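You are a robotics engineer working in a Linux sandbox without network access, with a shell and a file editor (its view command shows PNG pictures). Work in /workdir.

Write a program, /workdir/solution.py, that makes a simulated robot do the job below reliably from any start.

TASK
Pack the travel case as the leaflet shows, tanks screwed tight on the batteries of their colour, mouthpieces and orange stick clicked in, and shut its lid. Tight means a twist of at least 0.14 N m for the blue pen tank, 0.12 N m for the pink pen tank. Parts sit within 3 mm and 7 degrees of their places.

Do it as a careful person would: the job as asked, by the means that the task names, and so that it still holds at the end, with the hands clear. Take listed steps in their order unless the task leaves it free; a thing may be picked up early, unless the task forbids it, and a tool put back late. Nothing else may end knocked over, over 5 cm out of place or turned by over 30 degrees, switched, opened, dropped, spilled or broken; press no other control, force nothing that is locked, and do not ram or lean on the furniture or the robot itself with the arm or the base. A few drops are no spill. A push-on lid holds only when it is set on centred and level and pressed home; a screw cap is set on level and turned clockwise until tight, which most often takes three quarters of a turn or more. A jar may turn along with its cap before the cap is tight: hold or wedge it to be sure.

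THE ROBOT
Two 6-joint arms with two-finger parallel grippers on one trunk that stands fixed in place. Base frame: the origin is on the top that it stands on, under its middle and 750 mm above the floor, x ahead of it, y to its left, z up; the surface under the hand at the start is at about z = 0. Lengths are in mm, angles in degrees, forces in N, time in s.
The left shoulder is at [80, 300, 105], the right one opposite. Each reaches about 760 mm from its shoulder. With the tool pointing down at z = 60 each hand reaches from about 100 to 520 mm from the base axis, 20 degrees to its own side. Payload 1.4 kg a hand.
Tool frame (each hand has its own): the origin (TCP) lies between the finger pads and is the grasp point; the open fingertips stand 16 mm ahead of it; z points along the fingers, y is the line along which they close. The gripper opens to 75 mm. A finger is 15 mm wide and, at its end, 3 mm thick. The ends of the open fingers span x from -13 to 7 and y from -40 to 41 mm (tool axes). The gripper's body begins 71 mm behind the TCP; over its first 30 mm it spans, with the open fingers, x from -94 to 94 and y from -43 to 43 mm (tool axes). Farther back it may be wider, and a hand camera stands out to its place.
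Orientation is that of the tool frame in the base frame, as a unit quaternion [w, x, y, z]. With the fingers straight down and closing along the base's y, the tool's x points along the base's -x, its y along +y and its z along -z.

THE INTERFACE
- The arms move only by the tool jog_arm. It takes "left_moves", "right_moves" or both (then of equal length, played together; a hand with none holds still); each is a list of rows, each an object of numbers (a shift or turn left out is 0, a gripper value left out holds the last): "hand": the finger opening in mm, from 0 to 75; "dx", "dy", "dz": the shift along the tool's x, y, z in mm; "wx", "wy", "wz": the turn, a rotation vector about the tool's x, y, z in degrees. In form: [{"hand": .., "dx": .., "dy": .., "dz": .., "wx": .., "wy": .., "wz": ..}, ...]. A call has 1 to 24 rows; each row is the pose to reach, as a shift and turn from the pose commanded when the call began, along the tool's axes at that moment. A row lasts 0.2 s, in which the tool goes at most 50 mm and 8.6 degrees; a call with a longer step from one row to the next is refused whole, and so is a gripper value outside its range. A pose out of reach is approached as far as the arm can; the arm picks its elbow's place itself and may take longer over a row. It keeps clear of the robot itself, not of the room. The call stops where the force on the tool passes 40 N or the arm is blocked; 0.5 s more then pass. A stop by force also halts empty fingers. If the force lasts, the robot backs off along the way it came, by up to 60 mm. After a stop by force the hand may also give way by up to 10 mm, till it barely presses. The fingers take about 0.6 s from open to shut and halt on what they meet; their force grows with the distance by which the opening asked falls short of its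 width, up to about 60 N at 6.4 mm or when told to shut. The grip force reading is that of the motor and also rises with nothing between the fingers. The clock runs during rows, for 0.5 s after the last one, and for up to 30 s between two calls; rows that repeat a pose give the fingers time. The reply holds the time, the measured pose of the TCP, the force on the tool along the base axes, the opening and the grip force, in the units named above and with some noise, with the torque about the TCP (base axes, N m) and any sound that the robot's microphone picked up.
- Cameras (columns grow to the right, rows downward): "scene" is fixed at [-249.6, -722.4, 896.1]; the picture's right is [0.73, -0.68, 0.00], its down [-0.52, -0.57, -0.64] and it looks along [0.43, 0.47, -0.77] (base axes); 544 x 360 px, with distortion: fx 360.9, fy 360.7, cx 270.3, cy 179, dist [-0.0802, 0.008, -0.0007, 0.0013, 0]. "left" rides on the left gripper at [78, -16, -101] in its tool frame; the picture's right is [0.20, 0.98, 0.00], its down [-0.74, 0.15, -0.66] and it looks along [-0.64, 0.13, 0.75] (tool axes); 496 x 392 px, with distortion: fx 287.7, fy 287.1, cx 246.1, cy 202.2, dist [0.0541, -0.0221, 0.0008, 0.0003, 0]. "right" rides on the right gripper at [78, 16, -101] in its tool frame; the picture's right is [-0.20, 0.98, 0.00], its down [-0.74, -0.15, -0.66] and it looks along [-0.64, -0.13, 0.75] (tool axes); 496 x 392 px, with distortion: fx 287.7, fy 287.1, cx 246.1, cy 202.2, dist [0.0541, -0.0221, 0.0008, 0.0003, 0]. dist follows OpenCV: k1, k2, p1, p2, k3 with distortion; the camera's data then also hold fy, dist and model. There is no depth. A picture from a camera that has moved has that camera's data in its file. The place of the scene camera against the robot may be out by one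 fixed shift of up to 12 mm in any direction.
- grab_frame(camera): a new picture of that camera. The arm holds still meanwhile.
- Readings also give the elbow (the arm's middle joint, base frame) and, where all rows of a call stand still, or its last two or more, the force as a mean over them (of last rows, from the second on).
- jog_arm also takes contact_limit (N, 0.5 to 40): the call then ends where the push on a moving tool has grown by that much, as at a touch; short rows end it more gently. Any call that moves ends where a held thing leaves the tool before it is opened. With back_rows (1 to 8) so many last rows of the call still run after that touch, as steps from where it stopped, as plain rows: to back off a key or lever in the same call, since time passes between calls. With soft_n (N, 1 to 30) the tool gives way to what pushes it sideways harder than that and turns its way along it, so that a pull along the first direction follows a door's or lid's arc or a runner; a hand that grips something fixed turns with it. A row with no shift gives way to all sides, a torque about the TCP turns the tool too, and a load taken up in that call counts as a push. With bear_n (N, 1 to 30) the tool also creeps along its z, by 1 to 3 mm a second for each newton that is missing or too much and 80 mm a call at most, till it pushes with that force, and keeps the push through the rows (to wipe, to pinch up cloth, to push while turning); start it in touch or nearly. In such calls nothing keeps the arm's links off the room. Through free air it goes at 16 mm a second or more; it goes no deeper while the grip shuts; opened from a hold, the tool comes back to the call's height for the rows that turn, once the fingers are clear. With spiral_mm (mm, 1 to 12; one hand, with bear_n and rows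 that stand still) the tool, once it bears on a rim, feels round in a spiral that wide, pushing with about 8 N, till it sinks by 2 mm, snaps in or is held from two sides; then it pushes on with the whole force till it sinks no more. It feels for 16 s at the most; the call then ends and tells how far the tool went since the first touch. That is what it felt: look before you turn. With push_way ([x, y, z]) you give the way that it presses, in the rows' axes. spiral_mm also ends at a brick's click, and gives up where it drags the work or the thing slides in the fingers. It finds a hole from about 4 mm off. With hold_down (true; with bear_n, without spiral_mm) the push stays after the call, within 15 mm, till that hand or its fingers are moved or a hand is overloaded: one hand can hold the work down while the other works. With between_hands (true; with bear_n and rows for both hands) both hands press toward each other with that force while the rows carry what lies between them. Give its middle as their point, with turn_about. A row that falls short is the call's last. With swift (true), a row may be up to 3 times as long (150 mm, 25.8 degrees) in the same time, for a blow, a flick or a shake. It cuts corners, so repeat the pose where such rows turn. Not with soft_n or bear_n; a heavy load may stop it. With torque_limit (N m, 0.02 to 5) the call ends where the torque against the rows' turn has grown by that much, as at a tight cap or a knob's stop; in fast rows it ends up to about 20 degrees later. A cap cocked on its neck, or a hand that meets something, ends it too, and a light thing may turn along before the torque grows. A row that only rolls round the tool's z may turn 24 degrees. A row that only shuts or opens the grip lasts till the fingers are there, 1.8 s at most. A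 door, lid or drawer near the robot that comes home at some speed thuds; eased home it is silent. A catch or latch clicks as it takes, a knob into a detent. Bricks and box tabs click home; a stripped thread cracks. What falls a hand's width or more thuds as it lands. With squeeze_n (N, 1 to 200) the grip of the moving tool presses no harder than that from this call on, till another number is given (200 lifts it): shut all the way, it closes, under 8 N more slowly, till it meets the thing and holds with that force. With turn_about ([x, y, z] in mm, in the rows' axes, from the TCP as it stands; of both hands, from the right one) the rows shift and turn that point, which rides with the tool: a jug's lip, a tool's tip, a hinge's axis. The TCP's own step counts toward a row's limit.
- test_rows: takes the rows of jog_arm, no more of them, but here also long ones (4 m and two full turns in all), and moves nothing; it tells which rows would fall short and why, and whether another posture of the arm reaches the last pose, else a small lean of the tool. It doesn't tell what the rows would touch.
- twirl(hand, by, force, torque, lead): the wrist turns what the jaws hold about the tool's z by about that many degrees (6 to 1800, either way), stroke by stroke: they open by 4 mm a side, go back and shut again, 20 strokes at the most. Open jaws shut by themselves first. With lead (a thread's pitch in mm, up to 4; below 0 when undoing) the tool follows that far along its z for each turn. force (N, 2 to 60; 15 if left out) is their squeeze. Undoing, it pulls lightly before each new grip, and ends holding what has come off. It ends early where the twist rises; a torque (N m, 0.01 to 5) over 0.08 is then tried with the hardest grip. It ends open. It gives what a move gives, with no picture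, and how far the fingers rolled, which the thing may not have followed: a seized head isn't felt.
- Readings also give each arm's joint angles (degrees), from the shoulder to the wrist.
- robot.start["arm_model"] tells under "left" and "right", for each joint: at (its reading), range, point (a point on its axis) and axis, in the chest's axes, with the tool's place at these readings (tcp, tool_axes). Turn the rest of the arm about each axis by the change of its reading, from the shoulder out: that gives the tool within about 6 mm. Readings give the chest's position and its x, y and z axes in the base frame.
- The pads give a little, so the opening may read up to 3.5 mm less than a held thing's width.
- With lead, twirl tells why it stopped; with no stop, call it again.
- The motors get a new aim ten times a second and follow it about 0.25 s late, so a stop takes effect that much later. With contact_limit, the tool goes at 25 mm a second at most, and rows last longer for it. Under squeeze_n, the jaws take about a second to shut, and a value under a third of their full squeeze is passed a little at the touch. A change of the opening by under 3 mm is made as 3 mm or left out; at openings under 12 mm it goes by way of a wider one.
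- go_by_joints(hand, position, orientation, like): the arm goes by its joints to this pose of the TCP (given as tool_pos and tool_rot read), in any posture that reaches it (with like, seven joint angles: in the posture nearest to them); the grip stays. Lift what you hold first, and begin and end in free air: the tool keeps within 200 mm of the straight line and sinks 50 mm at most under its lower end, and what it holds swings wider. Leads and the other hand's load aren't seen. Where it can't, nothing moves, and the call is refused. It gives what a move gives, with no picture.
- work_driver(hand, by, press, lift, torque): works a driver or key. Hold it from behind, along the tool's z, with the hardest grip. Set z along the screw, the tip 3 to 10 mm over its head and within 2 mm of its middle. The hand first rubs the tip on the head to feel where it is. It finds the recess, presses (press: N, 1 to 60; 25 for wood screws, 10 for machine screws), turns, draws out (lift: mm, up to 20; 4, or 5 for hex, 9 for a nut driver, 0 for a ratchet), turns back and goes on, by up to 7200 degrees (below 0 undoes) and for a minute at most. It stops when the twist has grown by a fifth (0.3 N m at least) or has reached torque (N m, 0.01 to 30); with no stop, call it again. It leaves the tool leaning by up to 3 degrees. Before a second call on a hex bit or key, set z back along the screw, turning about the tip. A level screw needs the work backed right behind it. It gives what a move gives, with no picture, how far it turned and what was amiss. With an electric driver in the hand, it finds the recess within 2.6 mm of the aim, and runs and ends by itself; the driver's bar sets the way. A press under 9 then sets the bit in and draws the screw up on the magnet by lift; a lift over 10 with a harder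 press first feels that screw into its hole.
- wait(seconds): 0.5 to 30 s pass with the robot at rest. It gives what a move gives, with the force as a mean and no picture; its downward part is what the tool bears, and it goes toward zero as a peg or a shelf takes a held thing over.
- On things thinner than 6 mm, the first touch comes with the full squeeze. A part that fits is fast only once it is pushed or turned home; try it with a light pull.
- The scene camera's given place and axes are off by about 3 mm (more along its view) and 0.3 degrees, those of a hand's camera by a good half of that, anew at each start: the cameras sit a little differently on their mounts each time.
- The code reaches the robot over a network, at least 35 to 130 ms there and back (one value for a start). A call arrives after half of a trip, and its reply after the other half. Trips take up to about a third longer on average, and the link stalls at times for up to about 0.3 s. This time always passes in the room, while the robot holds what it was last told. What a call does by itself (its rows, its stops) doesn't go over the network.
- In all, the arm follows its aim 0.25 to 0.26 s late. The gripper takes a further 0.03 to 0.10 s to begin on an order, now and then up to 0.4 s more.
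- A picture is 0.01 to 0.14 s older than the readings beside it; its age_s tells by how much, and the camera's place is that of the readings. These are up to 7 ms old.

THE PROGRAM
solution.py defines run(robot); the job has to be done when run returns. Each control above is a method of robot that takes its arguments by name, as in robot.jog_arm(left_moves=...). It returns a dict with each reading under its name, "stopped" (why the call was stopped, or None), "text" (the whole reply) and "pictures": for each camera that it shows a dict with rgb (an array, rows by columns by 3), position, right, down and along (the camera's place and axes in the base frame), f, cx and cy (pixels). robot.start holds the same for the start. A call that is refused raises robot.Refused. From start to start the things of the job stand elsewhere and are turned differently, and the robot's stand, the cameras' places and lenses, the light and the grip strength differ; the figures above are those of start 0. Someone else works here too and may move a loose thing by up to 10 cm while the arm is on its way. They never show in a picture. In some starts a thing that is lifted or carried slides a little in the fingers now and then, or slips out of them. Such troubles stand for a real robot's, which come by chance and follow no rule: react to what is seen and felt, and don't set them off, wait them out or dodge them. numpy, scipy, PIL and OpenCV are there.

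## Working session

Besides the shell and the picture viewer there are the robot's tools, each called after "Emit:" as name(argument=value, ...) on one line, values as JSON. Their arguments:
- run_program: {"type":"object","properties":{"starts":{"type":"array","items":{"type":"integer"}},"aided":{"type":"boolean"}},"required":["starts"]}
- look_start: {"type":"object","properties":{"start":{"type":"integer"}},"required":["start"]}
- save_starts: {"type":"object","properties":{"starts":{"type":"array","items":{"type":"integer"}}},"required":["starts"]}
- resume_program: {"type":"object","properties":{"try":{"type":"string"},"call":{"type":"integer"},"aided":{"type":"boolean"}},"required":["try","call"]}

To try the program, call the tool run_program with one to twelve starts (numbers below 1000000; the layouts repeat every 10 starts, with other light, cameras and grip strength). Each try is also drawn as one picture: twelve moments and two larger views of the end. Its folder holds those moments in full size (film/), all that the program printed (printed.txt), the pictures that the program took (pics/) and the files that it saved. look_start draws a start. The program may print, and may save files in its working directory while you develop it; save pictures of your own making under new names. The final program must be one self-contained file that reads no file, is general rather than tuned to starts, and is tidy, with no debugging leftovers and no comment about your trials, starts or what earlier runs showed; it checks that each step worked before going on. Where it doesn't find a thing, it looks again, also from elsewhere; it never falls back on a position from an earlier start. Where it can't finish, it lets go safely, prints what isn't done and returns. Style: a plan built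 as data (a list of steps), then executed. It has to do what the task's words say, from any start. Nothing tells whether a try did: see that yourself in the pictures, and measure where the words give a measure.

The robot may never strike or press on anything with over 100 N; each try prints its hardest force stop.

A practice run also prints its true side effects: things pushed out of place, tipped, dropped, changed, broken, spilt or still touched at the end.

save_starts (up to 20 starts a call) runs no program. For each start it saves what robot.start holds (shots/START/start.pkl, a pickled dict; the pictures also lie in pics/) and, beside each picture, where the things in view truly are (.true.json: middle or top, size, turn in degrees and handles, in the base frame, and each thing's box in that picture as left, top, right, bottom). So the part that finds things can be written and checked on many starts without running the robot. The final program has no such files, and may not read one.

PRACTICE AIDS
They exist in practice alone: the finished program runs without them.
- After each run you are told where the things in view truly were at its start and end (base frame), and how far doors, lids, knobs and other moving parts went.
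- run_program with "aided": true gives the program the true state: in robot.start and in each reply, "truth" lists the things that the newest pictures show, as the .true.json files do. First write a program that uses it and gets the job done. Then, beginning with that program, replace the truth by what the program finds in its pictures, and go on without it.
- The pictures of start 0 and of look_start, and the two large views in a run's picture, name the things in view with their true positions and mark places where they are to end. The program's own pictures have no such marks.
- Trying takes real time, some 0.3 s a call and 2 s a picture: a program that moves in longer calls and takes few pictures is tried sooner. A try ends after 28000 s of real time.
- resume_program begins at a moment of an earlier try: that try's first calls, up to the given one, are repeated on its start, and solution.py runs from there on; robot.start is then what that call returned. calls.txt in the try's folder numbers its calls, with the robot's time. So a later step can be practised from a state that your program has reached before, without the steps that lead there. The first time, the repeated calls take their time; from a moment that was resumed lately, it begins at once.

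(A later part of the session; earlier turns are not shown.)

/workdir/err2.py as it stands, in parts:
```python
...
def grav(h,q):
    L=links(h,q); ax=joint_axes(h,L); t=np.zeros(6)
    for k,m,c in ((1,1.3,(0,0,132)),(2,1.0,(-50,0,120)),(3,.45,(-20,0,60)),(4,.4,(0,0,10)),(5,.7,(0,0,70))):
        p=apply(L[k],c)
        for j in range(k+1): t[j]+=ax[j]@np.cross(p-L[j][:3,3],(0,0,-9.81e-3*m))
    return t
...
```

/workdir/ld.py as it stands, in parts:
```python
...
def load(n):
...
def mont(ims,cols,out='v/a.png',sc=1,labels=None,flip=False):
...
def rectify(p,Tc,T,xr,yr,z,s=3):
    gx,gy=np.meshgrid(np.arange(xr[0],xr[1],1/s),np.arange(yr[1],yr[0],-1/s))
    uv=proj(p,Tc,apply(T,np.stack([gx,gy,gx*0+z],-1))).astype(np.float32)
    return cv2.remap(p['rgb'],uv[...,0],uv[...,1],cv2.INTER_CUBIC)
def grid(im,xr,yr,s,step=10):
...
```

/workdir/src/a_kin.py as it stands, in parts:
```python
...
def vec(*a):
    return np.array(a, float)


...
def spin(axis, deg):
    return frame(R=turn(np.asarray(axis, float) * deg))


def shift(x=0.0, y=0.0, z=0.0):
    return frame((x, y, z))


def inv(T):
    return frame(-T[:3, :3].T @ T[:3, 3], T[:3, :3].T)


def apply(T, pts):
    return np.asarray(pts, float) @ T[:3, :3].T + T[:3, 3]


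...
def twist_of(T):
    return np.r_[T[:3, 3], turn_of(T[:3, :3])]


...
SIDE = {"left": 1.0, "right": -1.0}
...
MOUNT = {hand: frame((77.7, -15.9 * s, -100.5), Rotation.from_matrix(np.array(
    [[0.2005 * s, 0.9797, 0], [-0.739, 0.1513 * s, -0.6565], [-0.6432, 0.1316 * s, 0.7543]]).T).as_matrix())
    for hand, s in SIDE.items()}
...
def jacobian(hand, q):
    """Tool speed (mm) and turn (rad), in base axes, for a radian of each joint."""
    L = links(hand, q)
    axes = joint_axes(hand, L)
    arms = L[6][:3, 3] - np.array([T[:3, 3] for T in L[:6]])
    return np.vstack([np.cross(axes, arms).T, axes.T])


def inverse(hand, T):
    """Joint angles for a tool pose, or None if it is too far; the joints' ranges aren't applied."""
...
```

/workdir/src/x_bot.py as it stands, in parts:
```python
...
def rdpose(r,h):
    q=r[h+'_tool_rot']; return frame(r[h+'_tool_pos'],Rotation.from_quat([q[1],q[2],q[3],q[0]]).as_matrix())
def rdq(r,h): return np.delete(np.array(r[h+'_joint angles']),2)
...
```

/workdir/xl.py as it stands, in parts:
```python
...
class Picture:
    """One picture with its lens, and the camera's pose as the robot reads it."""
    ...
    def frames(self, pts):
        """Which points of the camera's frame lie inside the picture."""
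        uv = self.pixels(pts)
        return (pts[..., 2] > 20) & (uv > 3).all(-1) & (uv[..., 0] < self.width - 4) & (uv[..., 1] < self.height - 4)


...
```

View /workdir/v/a.png

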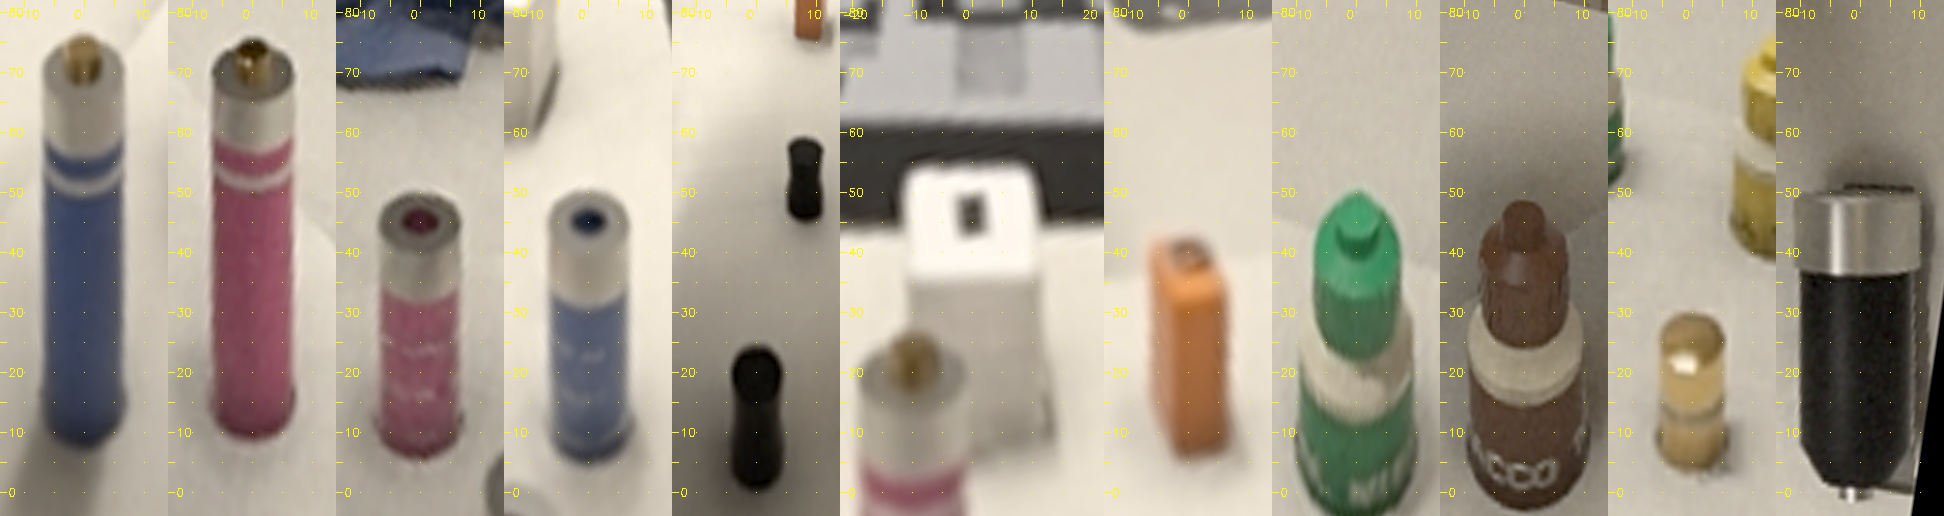

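```bash
cd /workdir && cat prof.py hold1.py case_ba.py err2.py; cat shots/1/pics/*scene*.true.json | head -c 5000
```

```text
from hold1 import *
V=pickle.load(open('hold_v.pkl','rb')); ims=[]
for kind,parts,ids in (('pen',PEN,(0,1,2,3,4,6,7)),('ref',REF,(0,2,5,8))):
  for k in ids:
    sh,L=parts[k]; c=[]
    for kk,p,T,s in V:
        if kk!=kind or s<.6: continue
        eye=inv(T@L)[:3,3]; pic=Picture(p); mid=apply(T@L,np.array([[0,0,sh.length*.4],[0,0,sh.length+5]]))
        if pic.frames(mid).all() and not any(s.hides(apply(MOUNT[p['hand']],mid),MOUNT[p['hand']][:3,3],10).any() for s in finger_solids(75)+[RAIL]):
            c.append((math.hypot(*eye[:2])**1.5/np.linalg.norm(eye-Z*sh.length/2)**2.2,p,T,eye))
    _,p,T,eye=max(c,key=lambda a:a[0]); a=math.degrees(math.atan2(eye[1],eye[0])); w=22 if k==6 else 14
    Pl=L@spin(Z,a+90)@spin(X,90); xr,yr=(-w,w),(-4,82)
    im=rectify(p,np.eye(4),T@Pl,xr,yr,0,6); ims.append(grid((255*(im/255.)**.7).astype(np.uint8),xr,yr,6,5)); print(k,'elev %.0f'%math.degrees(math.atan2(eye[2]-sh.length/2,math.hypot(*eye[:2]))),end='; ')
cv2.imwrite('v/a.png',np.hstack(ims)[:,:,::-1])
from ld import *
BL,PK,BK,OR,BR=vec(1,.8,.4),vec(.4,1,.7),LIGHTER,vec(0,.6,1),vec(-.2,.2,1)
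def batt(c): return Round([(0,58,7,7,c),(58,70,7,7,ANY),(70,74,3,3,None)])
def tank(c): return Round([(0,36,7,7,c),(36,45,7,7,ANY)],bore=3.1)
def refill(c): return Round([(0,20,9.3,9.3,c),(20,28,9.3,9.3,None),(30,41,7,7,c),(41,46,3.5,3.5,c)])
mouth=Round([(0,6,3,3,BK),(6,20,4.3,4.3,BK)]); coil=Round([(0,26,5.5,5.5,BR)])
PEN=[(batt(BL),shift(-70,45,4)),(batt(PK),shift(-20,45,4)),(tank(PK),shift(-70,-2,8)),(tank(BL),shift(-20,-2,8)),(mouth,shift(-70,-50,14)),(mouth,shift(-20,-50,14)),
 (Block([(15,11,16,46,2,ANY)],(6,2.5)),shift(55,35,4)),(Block([(9,5,10,38,1,OR)]),shift(55,-40,10))]
REF=[(refill(c),shift(x,48,4)) for x,c in ((-69,vec(1,.3,.6)),(-23,vec(0,.2,1)),(23,LIGHTER),(69,vec(.2,1,1)))]+[(coil,shift(x,-1,5)) for x in (-69,-23,23,69)]+[(Round([(0,4,4,4,None),(4,10,6,10,BK),(10,40,10,10,BK),(40,50,10.5,10.5,ANY)]),shift(-25,-50,21)@spin(Y,90))]
def outl(pic,h,parts,top,T,w=75):
    eye=inv(T)[:3,3]; out=[]; S=[[s.at(L) for s in sh.solids] for sh,L in parts]
    for i,(sh,L) in enumerate(parts):
        E=moved(L,sh.outline(apply(inv(L),eye))); E=E[E[:,2]>top+1]
        out.append(unhidden(E,eye,sum(S[:i]+S[i+1:],[]),1))
    E=np.vstack(out); E=E[pic.frames(apply(T,E[:,:3]))]
    return unhidden(E,eye,[s.at(inv(T)@inv(MOUNT[h])) for s in finger_solids(w)+[RAIL]],3)
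def search2(pic,E,pose):
    best=(-1,None); e=E[np.abs(E[:,9:]).sum(1)>0][::2]
    for rx in np.arange(-9,9.1,.6):
        for ry in np.arange(-9,9.1,.6):
            T=frame(R=turn((rx,ry,0)))@pose; m=moved(T,e); uv,n=edge_normals(pic,m)
            s,sl,c=edge_response(pic,uv,n,m[:,9:],3); sc=(np.clip(c.max(1),0,.3)*pic.frames(m[:,:3])).sum()
            if sc>best[0]: best=(sc,T)
    return best[1]
if __name__=='__main__':
    P6=load(6)[2]; P9=load(9)[2]; out=[]
    for p,kind in [(p,'ref') for p in P6[:10]+P9[23:]]+[(p,'pen') for p in P6[36:58]+P9[14:23]]:
        parts,top,T0=(PEN,20,shift(170,40)@spin(Z,-90)) if kind=='pen' else (REF,14,shift(166,-490)@spin(Z,-109))
        pic=Picture(p); h=p['hand']; T=inv(pic.pose)@T0
        if h=='left':
            q=inverse(h,pic.pose@inv(MOUNT[h])); T=inv(forward(h,q+vec(-2.4,1,0,4.5,-1,-4))@MOUNT[h])@T0
        T=search2(pic,outl(pic,h,parts,top,T),T)
        f=fit_pose(pic,lambda T:outl(pic,h,parts,top,T),T,loose(10,10,10,3,3,3),reaches=(8,6,5,4,3,3,2,2))
        out.append((kind,p,f.pose,f.share))
    print([round(o[3],2) for o in out]); pickle.dump(out,open('hold_v.pkl','wb'))
from ld import *
st,log,P=load(6)
L0=dict(rx=87,ry1=54,ry2=18,ry3=-18,ry4=-54,ro=13.3,ri=10,dx=43,dy1=-23,dy2=-55,dr=5,c1=-87,c2=-55,c3=-23,c4=9,cy=56,cr=6,
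 kx0=-1,kx1=50.5,ky0=6,ky1=28,px0=-100,px1=-83,px2=-53,px3=-21,pa0=8,pa1=26,pb0=2,pb1=32,pc0=7.5,pc1=26.5,
 s0=-100,s1=16,s2=31,sy1=-23,sy2=-55,sw=7.5,sm=5,h0=-67,h1=-42,hy0=-73,hy1=-6,fx=110,fy=77.5,fx0=-110,fy0=-77.5)
W=vec(1,1,1)
def model(L):
    g=type('o',(),L); E=[];F=[]
    def add(e,f): E.append(e);F.append(np.full(len(e),f))
    for y,c in ((g.ry1,(.3,.8,1)),(g.ry2,(1,.1,.7)),(g.ry3,(-.4,-.1,1)),(g.ry4,(0,1,1))):
        add(round_edge((g.rx,y,22),g.ro,vec(*c),32),0)
    add(round_edge((g.dx,g.dy1,22),g.dr,vec(-.4,1,.5),16),0); add(round_edge((g.dx,g.dy2,22),g.dr,vec(1,.8,.1),16),0)
    for y in (g.ry1,g.ry2,g.ry3,g.ry4): add(round_edge((g.rx,y,22),g.ri,W,24),1)
    for x in (g.c1,g.c2,g.c3,g.c4): add(round_edge((x,g.cy,22),g.cr,W,20),0)
    def poly(pts,ns,f=1,ch=W):
        for a,b,n in zip(pts,pts[1:]+pts[:1],ns):
            if n:
                a=vec(*a,22);b=vec(*b,22);t=unit(b-a);s=(np.arange(n)+1)/(n+1)
                add(edges(a+np.outer(s,b-a),t,np.cross(t,Z),ch),f)
    poly([(g.kx0,g.ky0),(g.kx1,g.ky0),(g.kx1,g.ky1),(g.kx0,g.ky1)],[16,8,16,8])
    poly([(g.px0,g.pa0),(g.px1,g.pa0),(g.px1,g.pb0),(g.px2,g.pb0),(g.px2,g.pc0),(g.px3,g.pc0),(g.px3,g.pc1),(g.px2,g.pc1),(g.px2,g.pb1),(g.px1,g.pb1),(g.px1,g.pa1),(g.px0,g.pa1)],[6,2,10,2,10,6,10,2,10,2,6,6])
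    for y in (g.sy1,g.sy2):
        poly([(g.h0,y+g.sw),(g.s0,y+g.sw),(g.s0,y-g.sw),(g.h0,y-g.sw)],[10,6,10,0])
        poly([(g.h1,y-g.sw),(g.s1,y-g.sw),(g.s1,y-g.sm),(g.s2,y-g.sm),(g.s2,y+g.sm),(g.s1,y+g.sm),(g.s1,y+g.sw),(g.h1,y+g.sw)],[18,1,5,4,5,1,18,0])
    poly([(g.h0,g.sy2-g.sw),(g.h0,g.hy0),(g.h1,g.hy0),(g.h1,g.sy2-g.sw),(g.h1,g.sy2+g.sw),(g.h1,g.sy1-g.sw),(g.h1,g.sy1+g.sw),(g.h1,g.hy1),(g.h0,g.hy1),(g.h0,g.sy1+g.sw),(g.h0,g.sy1-g.sw),(g.h0,g.sy2+g.sw)],[3,8,3,0,6,0,3,8,3,0,6,0])
    poly([(g.fx0,g.fy0),(g.fx,g.fy0),(g.fx,g.fy),(g.fx0,g.fy)],[50,36,50,36],0,-W)
    return np.vstack(E),np.concatenate(F)
def vis(pic,pose,E,F):
    eye=inv(pose)[:3,3]; d=eye-E[:,:3]; d/=np.linalg.norm(d,axis=1,keepdims=True)
    return pic.sees(apply(pose,E[:,:3]))&((F==0)|(np.sum(d*E[:,6:9],1)<-0.15))
def fingers(pic,h):
    m=np.zeros(pic.depth.shape,np.uint8)
    for poly in ([(165,140),(172,150),(140,345),(0,392),(0,270),(130,165)],[(325,170),(337,175),(445,290),(496,392),(300,392),(305,210)],[(0,392),(130,335),(240,320),(496,330),(496,392)]):
        p=np.array(poly); 
        if h=='right': p=np.c_[492-p[:,0],p[:,1]]
        cv2.fillPoly(m,[p.astype(np.int32)],1)
    pic.depth[cv2.dilate(m,np.ones((9,9),np.uint8))>0]=0
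def search(pic,E,F,pose):
    v=vis(pic,pose,E,F); e=E[v]; best=(-1,None)
    for yw in (-4,-2,0,2,4):
      for dx in np.arange(-24,25,2.):
        for dy in np.arange(-24,25,2.):
            T=pose@shift(dx,dy)@spin(Z,yw); m=moved(T,e[::3]); uv,n=edge_normals(pic,m)
            s,sl,c=edge_response(pic,uv,n,m[:,9:],1.5); sc=(np.clip(c.max(1),0,.3)*pic.sees(m[:,:3])).sum()
            if sc>best[0]: best=(sc,T)
    return best[1]
if __name__=='__main__':
    T0=shift(216,-208)@spin(Z,-93); E,F=model(L0); V=[]
    for i in list(range(10,36))+list(range(58,68)):
        pic=Picture(P[i]); fingers(pic,P[i]['hand'])
        T=search(pic,E,F,inv(pic.pose)@T0)
        f=fit_pose(pic,lambda T:E[vis(pic,T,E,F)],T,loose(30,30,30,6,6,6),reaches=(8,8,6,5,4,3,3,2))
        V.append([i,pic,f.pose,f.share])
    print([(v[0],round(v[3],2)) for v in V])
    pickle.dump([(v[0],v[2],v[3]) for v in V],open('case_v.pkl','wb'))
from ld import *
st,log,P=load(6); M=pickle.load(open('case_f.pkl','rb'))
T0=shift(216,-208)@spin(Z,-93)
def grav(h,q):
    L=links(h,q); ax=joint_axes(h,L); t=np.zeros(6)
    for k,m,c in ((1,1.3,(0,0,132)),(2,1.0,(-50,0,120)),(3,.45,(-20,0,60)),(4,.4,(0,0,10)),(5,.7,(0,0,70))):
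        p=apply(L[k],c)
        for j in range(k+1): t[j]+=ax[j]@np.cross(p-L[j][:3,3],(0,0,-9.81e-3*m))
    return t
def fit(h,use,show=False):
    D=[(inverse(h,P[i]['T']@inv(MOUNT[h])),T,np.linalg.cholesky(I).T,i) for i,hh,T,I,s in M if hh==h]
    G=[grav(h,d[0]) for d in D]
    F=[]
    for d in D:
        r=P[d[3]]['rd']; F.append(inverse(h,P[d[3]]['cmd'][h])-d[0])
    def pred(x,k):
        q=D[k][0]
        Tt=twist(x[12:18])@forward(h,q+x[:6]+x[18:24]*G[k]+x[24:30]*np.tanh(F[k]*5)+x[30:36]*F[k])@MOUNT[h]@twist(x[6:12])
        return inv(Tt)@T0@twist((x[36],x[37],0,0,0,x[38]))
    sig=np.r_[[5]*6,[1.5]*3,[.2]*3,[10*use[0]]*3,[2*use[0]]*3,[2*use[1]]*6,[use[2]]*6,[use[3]]*6,.4,.4,.3]+1e-6
    def res(x): return np.concatenate([d[2]@twist_of(inv(d[1])@pred(x*sig,k)) for k,d in enumerate(D)]+[x])
    o=least_squares(res,np.zeros(39)); x=o.x*sig
    e=np.array([twist_of(inv(d[1])@pred(x,k)) for k,d in enumerate(D)])
    print(h,use,'cost %.0f'%(2*o.cost),'n',6*len(D),'rms',e.std(0))
    if show: print('   off',x[:6],'cam',x[6:12],'\n   base',x[12:18],'grav',x[18:24],'\n   play',x[24:30],'lag',x[30:36],x[36:])
if __name__=='__main__':
  for h in SIDE:
    for use in ((0,0,0,0),(1,0,0,0),(0,1,0,0),(1,1,0,0),(0,1,1,0),(1,1,1,1)): fit(h,use,use in((0,1,0,0),(1,1,1,1)))
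{"time_s": 0.0, "things": [{"name": "travel case", "centre": [216.0, -208.0, 11.0], "size": [225.0, 160.0, 22.0], "yaw": -93.0, "tilt": 0, "foot_top_z": [0.0, 22.0], "box": [205, 161, 302, 237]}, {"name": "blue pen battery", "centre": [215.0, 110.0, 41.0], "size": [14.0, 14.0, 74.0], "yaw": -90.0, "tilt": 0, "foot_top_z": [4.0, 78.0], "box": [145, 240, 156, 258]}, {"name": "pink pen battery", "centre": [215.0, 60.0, 41.0], "size": [14.0, 14.0, 74.0], "yaw": -90.0, "tilt": 0, "foot_top_z": [4.0, 78.0], "box": [163, 229, 173, 247]}, {"name": "white wall plug", "centre": [205.0, -15.0, 27.0], "size": [22.0, 30.0, 46.0], "yaw": -180.0, "tilt": 0, "foot_top_z": [4.0, 50.0], "box": [189, 220, 204, 237]}, {"name": "short car plug", "centre": [119.0, -474.0, 21.0], "size": [21.0, 21.0, 50.0], "yaw": 161.0, "tilt": 90, "foot_top_z": [11.0, 32.0], "box": [341, 165, 358, 175]}, {"name": "tobacco refill", "centre": [204.0, -527.0, 27.0], "size": [19.0, 19.0, 46.0], "yaw": -109.0, "tilt": 0, "foot_top_z": [4.0, 50.0], "box": [337, 140, 344, 152]}, {"name": "brass pen coil", "centre": [173.0, -468.0, 18.0], "size": [11.0, 11.0, 26.0], "yaw": -109.0, "tilt": 0, "foot_top_z": [5.0, 31.0], "box": [332, 158, 336, 164]}, {"name": "vanilla refill", "centre": [219.0, -484.0, 27.0], "size": [19.0, 19.0, 46.0], "yaw": -109.0, "tilt": 0, "foot_top_z": [4.0, 50.0], "box": [323, 143, 330, 155]}, {"name": "brass pen coil", "centre": [158.0, -511.0, 18.0], "size": [11.0, 11.0, 26.0], "yaw": -109.0, "tilt": 0, "foot_top_z": [5.0, 31.0], "box": [346, 154, 350, 161]}, {"name": "cherry refill", "centre": [189.0, -571.0, 27.0], "size": [19.0, 19.0, 46.0], "yaw": -109.0, "tilt": 0, "foot_top_z": [4.0, 50.0], "box": [350, 136, 357, 148]}, {"name": "brass pen coil", "centre": [143.0, -555.0, 18.0], "size":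 [11.0, 11.0, 26.0], "yaw": -109.0, "tilt": 0, "foot_top_z": [5.0, 31.0], "box": [359, 151, 364, 158]}, {"name": "blue pen tank", "centre": [168.0, 60.0, 31.0], "size": [14.0, 14.0, 45.0], "yaw": -90.0, "tilt": 0, "foot_top_z": [8.0, 53.0], "box": [174, 247, 183, 260]}, {"name": "black mouthpiece", "centre": [120.0, 110.0, 24.0], "size": [9.0, 9.0, 20.0], "yaw": -90.0, "tilt": 0, "foot_top_z": [14.0, 34.0], "box": [168, 278, 173, 284]}, {"name": "pink pen tank", "centre": [168.0, 110.0, 31.0], "size": [14.0, 14.0, 45.0], "yaw": -90.0, "tilt": 0, "foot_top_z": [8.0, 53.0], "box": [156, 258, 165, 272]}, {"name": "black mouthpiece", "centre": [120.0, 60.0, 24.0], "size": [9.0, 9.0, 20.0], "yaw": -90.0, "tilt": 0, "foot_top_z": [14.0, 34.0], "box": [187, 266, 192, 273]}, {"name": "orange charging stick", "centre": [130.0, -15.0, 29.0], "size": [10.0, 18.0, 38.0], "yaw": 180.0, "tilt": 0, "foot_top_z": [10.0, 48.0], "box": [209, 242, 218, 254]}]}
```

View /workdir/start0/pics/000_scene.png

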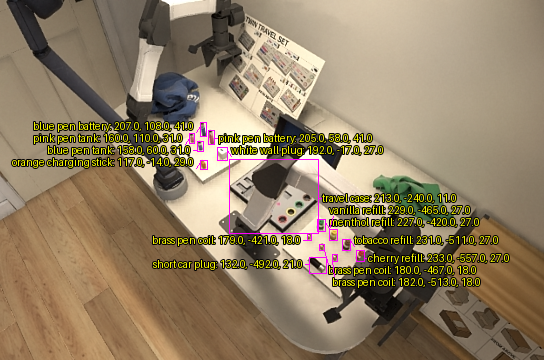

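```bash
cd /workdir && ls runs runs/009* runs/009*/pics | head -80; ls start0/pics; cat start0/pics/000_scene.json; tail -c 2500 runs/009*/printed.txt
```

```text
runs:
002_start1
003_start1
004_start1
005_start1
006_start1
007_start1
008_start1
009_start1

runs/009_start1:
calls.txt
film
film.png
log.pkl
pics
printed.txt
solution.py

runs/009_start1/pics:
000_left.json
000_left.png
000_right.json
000_right.png
000_scene.json
000_scene.png
007_left.json
007_left.png
009_left.json
009_left.png
011_left.json
011_left.png
014_left.json
014_left.png
016_left.json
016_left.png
018_left.json
018_left.png
020_left.json
020_left.png
024_right.json
024_right.png
026_right.json
026_right.png
028_right.json
028_right.png
031_right.json
031_right.png
033_right.json
033_right.png
035_right.json
035_right.png
037_right.json
037_right.png
043_left.json
043_left.png
048_left.json
048_left.png
052_left.json
052_left.png
057_left.json
057_left.png
062_left.json
062_left.png
066_left.json
066_left.png
071_left.json
071_left.png
076_left.json
076_left.png
081_left.json
081_left.png
087_right.json
087_right.png
091_right.json
091_right.png
096_right.json
096_right.png
101_right.json
101_right.png
000_left.json
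000_left.png
000_right.json
000_right.png
000_scene.json
000_scene.png
{"position": [-249.6, -722.4, 896.1], "right": [0.7349, -0.6781, 0.0], "down": [-0.5218, -0.5654, -0.6388], "along": [0.4332, 0.4695, -0.7694], "f": 360.9, "cx": 270.3, "cy": 179.0, "fy": 360.7, "dist": [-0.0802, 0.008, -0.0007, 0.0013, 0], "model": "radial", "age_s": 0.111}
```

```bash
cd /workdir && ls v; python3 - <<'E'
import glob,json,numpy as np
for f in sorted(glob.glob('runs/00[2-5]*/pics/*.json')):
    d=json.load(open(f))
    if 'position' not in d: continue
    p=np.array(d['position']);a=np.array(d['along']);v=np.array([485,68,133])-p
    c=v@a/np.linalg.norm(v)
    if c>0.8 and np.linalg.norm(v)<450: print(f,round(np.linalg.norm(v)),round(c,2))
E
```

```text
a.png
b.png
runs/003_start1/pics/003_left.json 337 0.88
runs/004_start1/pics/002_left.json 332 0.88
runs/004_start1/pics/006_left.json 274 0.86
runs/004_start1/pics/009_left.json 263 0.89
runs/004_start1/pics/011_left.json 285 0.98
runs/004_start1/pics/013_left.json 290 0.97
runs/004_start1/pics/015_left.json 318 0.82
runs/005_start1/pics/002_left.json 332 0.88
runs/005_start1/pics/011_left.json 233 0.86
runs/005_start1/pics/013_left.json 221 0.87
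runs/005_start1/pics/018_left.json 283 0.89
runs/005_start1/pics/020_left.json 276 1.0
runs/005_start1/pics/023_left.json 321 0.99
runs/005_start1/pics/025_left.json 340 0.9
runs/005_start1/pics/027_left.json 352 0.96
runs/005_start1/pics/032_left.json 368 0.85
runs/005_start1/pics/053_right.json 428 0.82
```

```bash
cd /workdir && python3 - <<'E'
import cv2
im=cv2.imread('runs/005_start1/pics/020_left.png'); im=cv2.resize(im,None,fx=2.4,fy=2.4,interpolation=cv2.INTER_CUBIC); cv2.imwrite('v/a.png',im)
E
```

```text
(no output)
```

View /workdir/v/a.png

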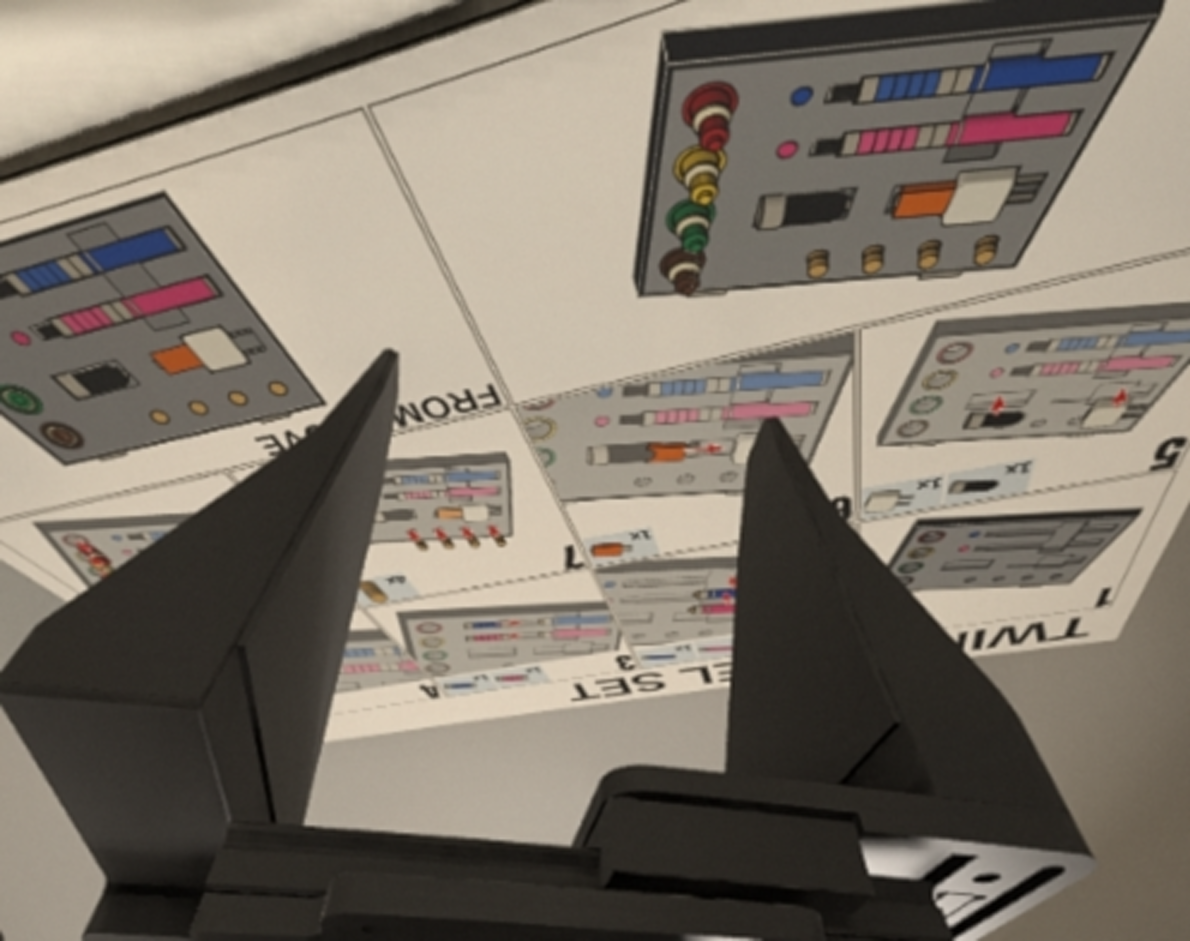

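```bash
cd /workdir && cat exp/e2.py; cat > ctl3.py <<'E'
from ld import *
from err2 import grav
for h in SIDE:
    D=[]
    for run in (6,7,9):
        st,log,P=load(run); prev=rdq(st,h); pc=prev
        for e in log:
            if e[0]=='jog_arm' and h+'_moves' in e[1] and len(e)>3 and not e[2]['stopped']:
                q=inverse(h,rdpose(e[2],h)); c=inverse(h,e[3][h]); rows=e[1][h+'_moves']
                D.append((run,q,c-q,c-pc,q-prev,grav(h,q),len(rows))); prev=q; pc=c
    for j in range(6):
        S=[d for d in D if abs(d[4][j])>1.5 and abs(d[2]).max()<4]
        A=np.array([[1,d[5][j],np.sign(d[4][j])] for d in S]); y=np.array([d[2][j] for d in S])
        if len(S)>5:
            x=np.linalg.lstsq(A,y,rcond=None)[0]; print(h,j,len(S),x,'rms %.2f'%(y-A@x).std(),'grav range',A[:,1].min().round(1),A[:,1].max().round(1))
    if h=='right':
        for d in [d for d in D if d[0]==7][:26]: print(d[6],'dcmd',d[3],'dq',d[4],'lag',d[2])
E
python3 ctl3.py
```

```text
def run(robot):
    b=Bot(robot); rng=np.random.default_rng(2); h='right'
    try:
        b.jmove(h,pointing((420,-420,170),-15,15)); b.jmove(h,pointing((250,-480,190),-40,15))
        b.jmove(h,pointing((220,-400,190),-30,15)); b.jmove(h,pointing((210,-220,170),20,10))
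        T0=pointing((225,-190,90),30,0); b.jmove(h,T0)
        for k in range(4): b.call('wait',seconds=1)
        b.grab(h)
        q0=inverse(h,T0)
        for mode in range(4):
            for rep in range(5):
                q=q0+rng.uniform(-1,1,6)*3
                b.jmove(h,forward(h,q))
                amp=vec(.5,.5,.5,1.2,1.2,1.2)
                if mode==1: b.play(h,[forward(h,q+amp*a) for a in (1.5,-1.5,1.2,-1.2,.9,-.9,.6,-.6,.3,0)])
                if mode==2: b.play(h,[forward(h,q+amp*a) for a in (1.5,1.5,-1.2,-1.2,.9,.9,-.7,-.7,.5,.5,-.3,0)])
                if mode==3:
                    for it in range(4):
                        e=q-inverse(h,b.pose(h)); b.play(h,[forward(h,inverse(h,b.cmd[h])+e)])
                if mode==0: b.call('wait',seconds=2)
                b.log[-1].append((mode,q)); b.grab(h)
        b.jmove(h,T0)
        for j in range(6):
            for s in [1]*8+[-1]*12:
                q=inverse(h,b.cmd[h]); q[j]+=s*(.12 if j<3 else .3); b.play(h,[forward(h,q)]); b.log[-1].append((10+j,q))
    finally: b.save()
left 0 37 [-0.    0.    0.13] rms 0.12 grav range 0.0 0.0
left 1 37 [-0.08  0.    0.31] rms 0.18 grav range 2.5 11.4
left 2 61 [-0.95  0.17  0.31] rms 0.36 grav range 5.0 5.8
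left 3 50 [ 0.18 -0.42  0.34] rms 0.47 grav range -0.0 0.8
left 4 30 [-0.09 -0.09  0.21] rms 0.13 grav range -0.1 0.2
left 5 41 [-0.07  0.    0.23] rms 0.22 grav range -0.0 0.0
right 0 71 [0.05 0.   0.18] rms 0.17 grav range 0.0 0.0
right 1 77 [-0.15  0.03  0.22] rms 0.20 grav range -0.4 9.5
right 2 82 [ 0.52 -0.11  0.25] rms 0.20 grav range 4.8 5.7
right 3 73 [0.02 0.12 0.23] rms 0.19 grav range -0.2 1.4
right 4 62 [0.   0.03 0.27] rms 0.15 grav range -0.2 0.2
right 5 70 [-0.02  0.    0.18] rms 0.17 grav range -0.0 0.0
4 dcmd [-18.84  -4.32  -4.87  -6.69  -0.49  -3.32] dq [-18.96  -4.2   -4.4   -6.79  -0.28  -3.17] lag [ 0.12 -0.11 -0.47  0.1  -0.21 -0.15]
6 dcmd [-25.02 -25.87  25.15   0.71  -0.    -0.02] dq [-24.73 -25.9   24.64   0.79  -0.02  -0.16] lag [-0.17 -0.08  0.05  0.02 -0.2  -0.01]
3 dcmd [ 11.45 -15.28  11.73   3.53   0.37   1.4 ] dq [ 10.91 -15.19  11.54   3.45  -0.03   1.33] lag [ 0.37 -0.16  0.23  0.11  0.21  0.06]
10 dcmd [59.45 -0.64  4.95  0.77  1.81  9.27] dq [59.68 -0.96  5.2   0.64  1.65  9.32] lag [ 0.15  0.16 -0.03  0.24  0.36  0.01]
3 dcmd [  5.58  14.69   8.09 -12.86  -1.29  -4.31] dq [  5.46  14.88   7.92 -12.59  -0.78  -4.11] lag [ 0.26 -0.03  0.14 -0.03 -0.14 -0.19]
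1 dcmd [-1.43 -1.21  1.89 -2.45  0.6   1.37] dq [-0.91 -0.88  2.02 -2.37  0.28  0.97] lag [-0.26 -0.36 -0.   -0.1   0.18  0.21]
1 dcmd [-0.44 -1.46 -3.24  3.39 -0.23 -3.47] dq [-0.68 -1.59 -2.77  2.76 -0.18 -3.05] lag [-0.01 -0.23 -0.46  0.53  0.13 -0.22]
1 dcmd [ 1.47  3.68  0.89 -0.15  2.43  3.2 ] dq [1.31 3.51 0.23 0.1  2.22 2.97] lag [ 0.15 -0.06  0.19  0.28  0.34  0.01]
1 dcmd [-0.25 -2.89 -0.46 -0.73 -0.46  0.55] dq [ 0.06 -2.74  0.   -0.37 -0.29  0.58] lag [-0.16 -0.21 -0.27 -0.08  0.16 -0.02]
2 dcmd [-0.44  4.42  0.75  1.1  -4.7  -4.03] dq [-0.41  3.78  0.43  0.6  -4.16 -3.72] lag [-0.19  0.42  0.05  0.42 -0.38 -0.33]
1 dcmd [-0.7  -0.24  1.25  0.93  3.22  1.81] dq [-0.53  0.36  0.95  1.33  2.76  1.55] lag [-0.36 -0.17  0.36  0.02  0.09 -0.07]
10 dcmd [ 0.  0.  0.  0.  0. -0.] dq [-0.31 -0.06  0.11  0.16 -0.06  0.05] lag [-0.05 -0.12  0.25 -0.14  0.14 -0.12]
1 dcmd [ 1.89 -1.75  1.09 -2.47  1.49  1.24] dq [ 1.54 -1.49  0.92 -2.29  1.07  0.85] lag [ 0.3  -0.38  0.42 -0.31  0.56  0.28]
10 dcmd [ 0.  0. -0.  0.  0.  0.] dq [ 0.23 -0.2   0.12 -0.13  0.78  0.36] lag [ 0.07 -0.18  0.29 -0.18 -0.22 -0.08]
1 dcmd [ 1.88 -0.57 -1.02 -0.59 -2.22 -2.38] dq [ 1.74 -0.54 -0.53 -0.31 -2.31 -2.49] lag [ 0.2  -0.21 -0.2  -0.46 -0.12  0.02]
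10 dcmd [0. 0. 0. 0. 0. 0.] dq [ 0.36  0.01 -0.33 -0.29 -0.04 -0.08] lag [-0.16 -0.22  0.14 -0.17 -0.08  0.1 ]
2 dcmd [-4.37 -2.76  0.06  0.7   2.25  3.71] dq [-4.46 -2.66  0.05  0.01  1.68  3.65] lag [-0.07 -0.32  0.14  0.52  0.49  0.16]
10 dcmd [0. 0. 0. 0. 0. 0.] dq [ 0.04 -0.17  0.    0.75  0.3   0.18] lag [-0.11 -0.15  0.14 -0.23  0.19 -0.02]
2 dcmd [ 1.71  5.61 -0.66  1.86 -2.94 -3.83] dq [ 1.41  5.32 -0.13  1.4  -2.62 -3.81] lag [ 0.19  0.14 -0.39  0.22 -0.13 -0.04]
10 dcmd [-0.  0.  0. -0.  0. -0.] dq [ 0.1   0.12 -0.33  0.25 -0.26 -0.02] lag [ 0.08  0.03 -0.06 -0.03  0.13 -0.03]
2 dcmd [-1.28 -4.75  0.07 -3.92 -2.32  3.82] dq [-0.75 -4.41 -0.01 -3.61 -1.71  3.96] lag [-0.45 -0.32  0.01 -0.34 -0.48 -0.17]
12 dcmd [0. 0. 0. 0. 0. 0.] dq [-0.29 -0.3   0.01 -0.21 -0.45 -0.15] lag [-0.16 -0.01 -0.   -0.13 -0.03 -0.01]
1 dcmd [-0.43  1.62 -0.69  3.05  2.9   0.63] dq [-0.53  1.27 -0.22  2.56  2.56  0.47] lag [-0.07  0.33 -0.47  0.35  0.31  0.14]
12 dcmd [0. 0. 0. 0. 0. 0.] dq [-0.03  0.38 -0.51  0.34  0.29  0.2 ] lag [-0.04 -0.05  0.04  0.01  0.02 -0.05]
2 dcmd [ 3.91  0.74  0.77 -0.68  2.76 -4.26] dq [ 3.68  0.41  0.61 -0.46  2.47 -4.11] lag [ 0.18  0.29  0.19 -0.21  0.32 -0.21]
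12 dcmd [-0.  0.  0.  0.  0. -0.] dq [ 0.05  0.24  0.24 -0.17  0.26 -0.31] lag [ 0.14  0.04 -0.05 -0.04  0.06  0.1 ]
```

```bash
cd /workdir && cat > ctl3.py <<'E'
from ld import *
st,log,P=load(7); h='right'
for j in range(6):
    S=[e for e in log if len(e)>4 and e[4][0]==10+j]
    # use position only: project on the joint's own column
    q0=S[0][4][1]; J=jacobian(h,q0)[:3,j]*np.pi/180; p0=rdpose(S[0][2],h)[:3,3]
    print(j,'mm/deg %.1f'%np.linalg.norm(J),' '.join('%.2f'%((rdpose(e[2],h)[:3,3]-p0)@J/(J@J)) for e in S))
    print('   cmd      ',' '.join('%.2f'%(e[4][1][j]-q0[j]) for e in S))
print([e[2]['clock'] for e in S[:4]]); print(log[-1][2]['text'])
E
python3 ctl3.py
```

```text
0 mm/deg 3.5 0.00 0.00 0.22 0.30 0.52 0.47 0.54 0.89 0.86 0.86 0.84 0.71 0.71 0.50 0.53 0.22 0.22 0.10 0.10 -0.17
   cmd       0.00 0.12 0.24 0.36 0.48 0.60 0.72 0.84 0.72 0.60 0.48 0.36 0.24 0.12 0.00 -0.12 -0.24 -0.36 -0.48 -0.60
1 mm/deg 3.1 0.00 0.00 0.03 0.14 0.17 0.14 0.16 0.16 0.16 0.16 0.11 0.16 0.16 -0.10 -0.10 -0.12 -0.09 -0.35 -0.35 -0.61
   cmd       0.00 0.12 0.24 0.36 0.48 0.60 0.72 0.84 0.72 0.60 0.48 0.36 0.24 0.12 -0.00 -0.12 -0.24 -0.36 -0.48 -0.60
2 mm/deg 6.0 0.00 0.08 0.14 0.29 0.30 0.30 0.51 0.64 0.65 0.63 0.63 0.51 0.55 0.44 0.43 0.18 0.08 0.06 -0.15 -0.20
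   cmd       0.00 0.12 0.24 0.36 0.48 0.60 0.72 0.84 0.72 0.60 0.48 0.36 0.24 0.12 -0.00 -0.12 -0.24 -0.36 -0.48 -0.60
3 mm/deg 4.3 0.00 0.13 0.46 0.78 0.93 1.30 1.61 1.73 1.64 1.64 1.49 1.34 0.89 0.70 0.63 0.01 -0.25 -0.32 -0.93 -1.22
   cmd       0.00 0.30 0.60 0.90 1.20 1.50 1.80 2.10 1.80 1.50 1.20 0.90 0.60 0.30 -0.00 -0.30 -0.60 -0.90 -1.20 -1.50
4 mm/deg 2.9 0.00 0.14 0.34 0.65 1.00 1.32 1.73 1.96 1.90 1.80 1.41 1.42 0.99 0.66 0.57 0.14 -0.08 -0.39 -0.78 -1.19
   cmd       0.00 0.30 0.60 0.90 1.20 1.50 1.80 2.10 1.80 1.50 1.20 0.90 0.60 0.30 0.00 -0.30 -0.60 -0.90 -1.20 -1.50
5 mm/deg 0.8 0.00 0.47 1.34 1.74 1.97 2.04 2.33 2.51 2.51 2.62 2.80 2.74 2.62 2.27 1.57 1.68 0.45 0.63 -0.31 -0.82
   cmd       0.00 0.30 0.60 0.90 1.20 1.50 1.80 2.10 1.80 1.50 1.20 0.90 0.60 0.30 -0.00 -0.30 -0.60 -0.90 -1.20 -1.50
[164.0, 164.8, 165.7, 166.4]
clock: 178.7
left_tool_pos: [308.3, 296.5, 120.2]
left_tool_rot: [-0.002, 0.0, 1.0, -0.003]
left_force: [0.0, 0.0, 0.1]
left_wrist_torque: [0.0, -0.01, 0.02]
left_gripper_width: 75.0
left_finger_force: 0.0
left_joint angles: [0.5, 4.5, 0.0, 101.0, 74.7, 89.7, 0.5]
left_elbow: [101.2, 300.0, 367.8]
right_tool_pos: [231.7, -185.3, 92.4]
right_tool_rot: [0.015, -0.263, 0.965, 0.014]
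right_force: [0.3, 0.0, -0.4]
right_wrist_torque: [-0.08, -0.01, 0.01]
right_gripper_width: 75.0
right_finger_force: 0.1
right_joint angles: [32.5, -6.2, 0.0, 117.6, 66.5, 89.0, 2.0]
right_elbow: [53.1, -305.0, 367.0]
right joints allow a turn about the tool's z of: [120.0, -130.0]
chest position: [-0.1, 0.0, 104.9]
chest axes: [[1.0, 0.0, 0.0], [0.0, 1.0, 0.0], [0.0, 0.0, 1.0]]
```

```bash
cd /workdir && cat > hold2.py <<'E'
from hold1 import *
V=pickle.load(open('hold_v.pkl','rb')); ims=[]
for kind,top in (('pen',20),('ref',14)):
    xr,yr=(-115,115),(-90,90); st=[]
    for kk,p,T,s in V:
        if kk!=kind or s<.65: continue
        pic=Picture(p); gx,gy=np.meshgrid(np.arange(xr[0],xr[1],1/3),np.arange(yr[1],yr[0],-1/3)); P=apply(T,np.stack([gx,gy,gx*0+top],-1))
        im=rectify(p,np.eye(4),T,xr,yr,top,3).astype(np.float32); ok=pic.frames(P)&(im.max(2)>70)
        im/=np.median(im[ok&(abs(gx)<90)&(abs(gy)<60)],0); im[~ok]=np.nan; st.append(im)
    m=np.nan_to_num(np.nanmedian(st,0)); ims.append(grid(np.clip((m-.55)*380,0,255).astype(np.uint8),xr,yr,3,10)); print(len(st))
cv2.imwrite('v/a.png',np.hstack(ims)[:,:,::-1])
E
python3 hold2.py 2>&1 | grep -v -i warn
```

```text
  m=np.nan_to_num(np.nanmedian(st,0)); ims.append(grid(np.clip((m-.55)*380,0,255).astype(np.uint8),xr,yr,3,10)); print(len(st))
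19
7
```

View /workdir/v/a.png

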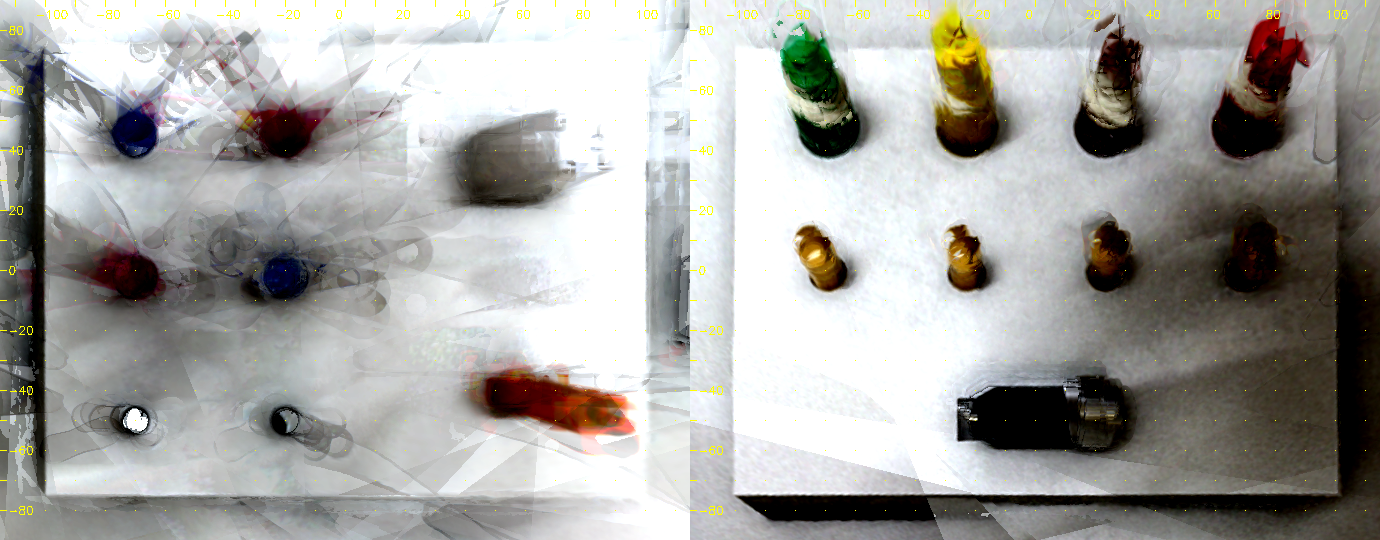

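```bash
cd /workdir && cat > truth.py <<'E'
from ld import *
import json
PENL={'blue pen battery':[(-70,45)],'pink pen battery':[(-20,45)],'pink pen tank':[(-70,-2)],'blue pen tank':[(-20,-2)],'black mouthpiece':[(-70,-50),(-20,-50)],'white wall plug':[(55,35)],'orange charging stick':[(55,-40)]}
REFL={'menthol refill':[(-69,48)],'vanilla refill':[(-23,48)],'tobacco refill':[(23,48)],'cherry refill':[(69,48)],'brass pen coil':[(x,-1) for x in(-69,-23,23,69)],'short car plug':[(0,-50)]}
def things(lay):
    o={}
    for s in (lay,lay+10,lay+20):
        for f in glob.glob(f'shots/{s}/pics/*.true.json'):
            for t in json.load(open(f))['things']: o[(t['name'],tuple(t['centre']))]=t
    return list(o.values())
def fitb(T,L):
    T=[t for t in T if t['name'] in L]
    def res(x):
        B=shift(x[0],x[1])@spin(Z,x[2]); r=[]
        for t in T:
            l=apply(inv(B),t['centre'])[:2]; d=l-np.array(L[t['name']]); r.append(d[np.linalg.norm(d,axis=1).argmin()])
        return np.array(r)
    c=np.mean([t['centre'] for t in T],0)
    o=min((least_squares(lambda x:res(x).ravel(),[c[0],c[1],a]) for a in (-90,90,0,180)),key=lambda o:o.cost)
    return o.x,list(zip([t['name'] for t in T],res(o.x)))
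if __name__=='__main__':
    acc={};TR={}
    for lay in range(10):
        T=things(lay); c=[t for t in T if t['name']=='travel case'][0]; TR[lay]={'case':vec(*c['centre'][:2],c['yaw'])}
        for k,L in (('stand',PENL),('tray',REFL)):
            x,r=fitb(T,L); TR[lay][k]=x
            for n,d in r: acc.setdefault(n,[]).append(d)
        print(lay,TR[lay],set(t['name'] for t in T)-set(PENL)-set(REFL)-{'travel case'})
    for n,d in acc.items(): print(n,len(d),np.mean(d,0),np.std(d,0))
    pickle.dump(TR,open('truth.pkl','wb'))
E
python3 truth.py | sed 's/array//g'
```

```text
0 {'case': ([ 213., -240.,  -87.]), 'stand': ([159.23,  39.61, 267.82]), 'tray': ([ 182.12, -490.05,  -87.74])} set()
1 {'case': ([ 216., -208.,  -93.]), 'stand': ([170.,  40., -90.]), 'tray': ([ 166.24, -489.95, -108.93])} {'green towel', 'travel case lid', 'travel case leaflet', 'blue staff t-shirt'}
2 {'case': ([195.,  41.,  97.]), 'stand': ([ 218.15, -240.64,   96.43]), 'tray': ([229.06, 292.06,  85.25])} {'refill holder'}
3 {'case': ([ 201., -232.,  -89.]), 'stand': ([ 174.32,   40.98, -100.39]), 'tray': ([ 214.22, -499.79,  269.62])} set()
4 {'case': ([ 219., -231.,  -90.]), 'stand': ([182.11,  45.35, -83.62]), 'tray': ([ 182.09, -480.55,  263.74])} {'blue staff t-shirt'}
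5 {'case': ([ 216., -238.,  -97.]), 'stand': ([154.39,  40.97, 268.65]), 'tray': ([ 214.78, -484.06,  -88.52])} set()
6 {'case': ([ 211., -202.,  -83.]), 'stand': ([170.,  40., -90.]), 'tray': ([ 200.79, -484.01,  -99.99])} {'blue staff t-shirt'}
7 {'case': ([201., -70.,  86.]), 'stand': ([ 229.75, -346.3 ,   87.85]), 'tray': ([222.39, 193.66,  93.06])} {'pen parts holder'}
8 {'case': ([ 216., -203.,  -97.]), 'stand': ([161.4 ,  44.85, 265.37]), 'tray': ([ 213.44, -484.76,  269.54])} {'travel case lid', 'travel case leaflet'}
9 {'case': ([ 212., -239.,  -93.]), 'stand': ([175.55,  45.52, 272.78]), 'tray': ([ 177.91, -502.6 ,  -82.34])} {'green towel', 'travel case lid', 'travel case leaflet', 'blue staff t-shirt'}
blue pen battery 10 [-0.12  0.02] [0.2  0.13]
pink pen battery 10 [-0.04  0.08] [0.3  0.21]
white wall plug 10 [ 0. -0.] [0.25 0.13]
blue pen tank 10 [0.08 0.1 ] [0.22 0.14]
pink pen tank 10 [-0.01 -0.03] [0.24 0.12]
orange charging stick 10 [ 0.06 -0.16] [0.22 0.15]
black mouthpiece 13 [ 0.02 -0.01] [0.25 0.16]
short car plug 10 [-0.18 -0.16] [0.21 0.29]
tobacco refill 10 [ 0.   -0.05] [0.17 0.24]
brass pen coil 38 [0.06 0.11] [0.22 0.25]
menthol refill 10 [-0.04 -0.13] [0.31 0.25]
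vanilla refill 10 [-0.04 -0.1 ] [0.23 0.25]
cherry refill 10 [0.02 0.04] [0.24 0.24]
```

```bash
cd /workdir && cat > col1.py <<'E'
from ld import *
TR=pickle.load(open('truth.pkl','rb')); ims=[]
def B(x): return shift(x[0],x[1])@spin(Z,x[2])
M=[]
for s in range(30):
    st=pickle.load(open(f'shots/{s}/start.pkl','rb')); p=st['pictures']['scene']; pic=Picture(p)
    M.append([twist_of(inv(MOUNT[h])@inv(rdpose(st,h))@Picture(st['pictures'][h]).pose) for h in SIDE])
    if s in (0,2,3,4,5,7,8,9,12,17,21,26):
        c=np.mean([TR[s%10][k][:2] for k in('case','stand','tray')],0)
        ims.append(rectify(p,pic.pose,shift(*c)@spin(Z,TR[s%10]['case'][2]//180*180+90),(-420,420),(-150,230),22,.55))
M=np.array(M); print(M.mean(0),M.std(0))
mont(ims,3,labels=(0,2,3,4,5,7,8,9,12,17,21,26))
E
python3 col1.py
```

```text
[[-0.13 -0.13  0.26 -0.01  0.11 -0.09]
 [ 0.28  0.32 -0.43 -0.   -0.09  0.09]] [[0.39 0.35 0.26 0.07 0.06 0.07]
 [0.44 0.31 0.29 0.06 0.08 0.06]]
```

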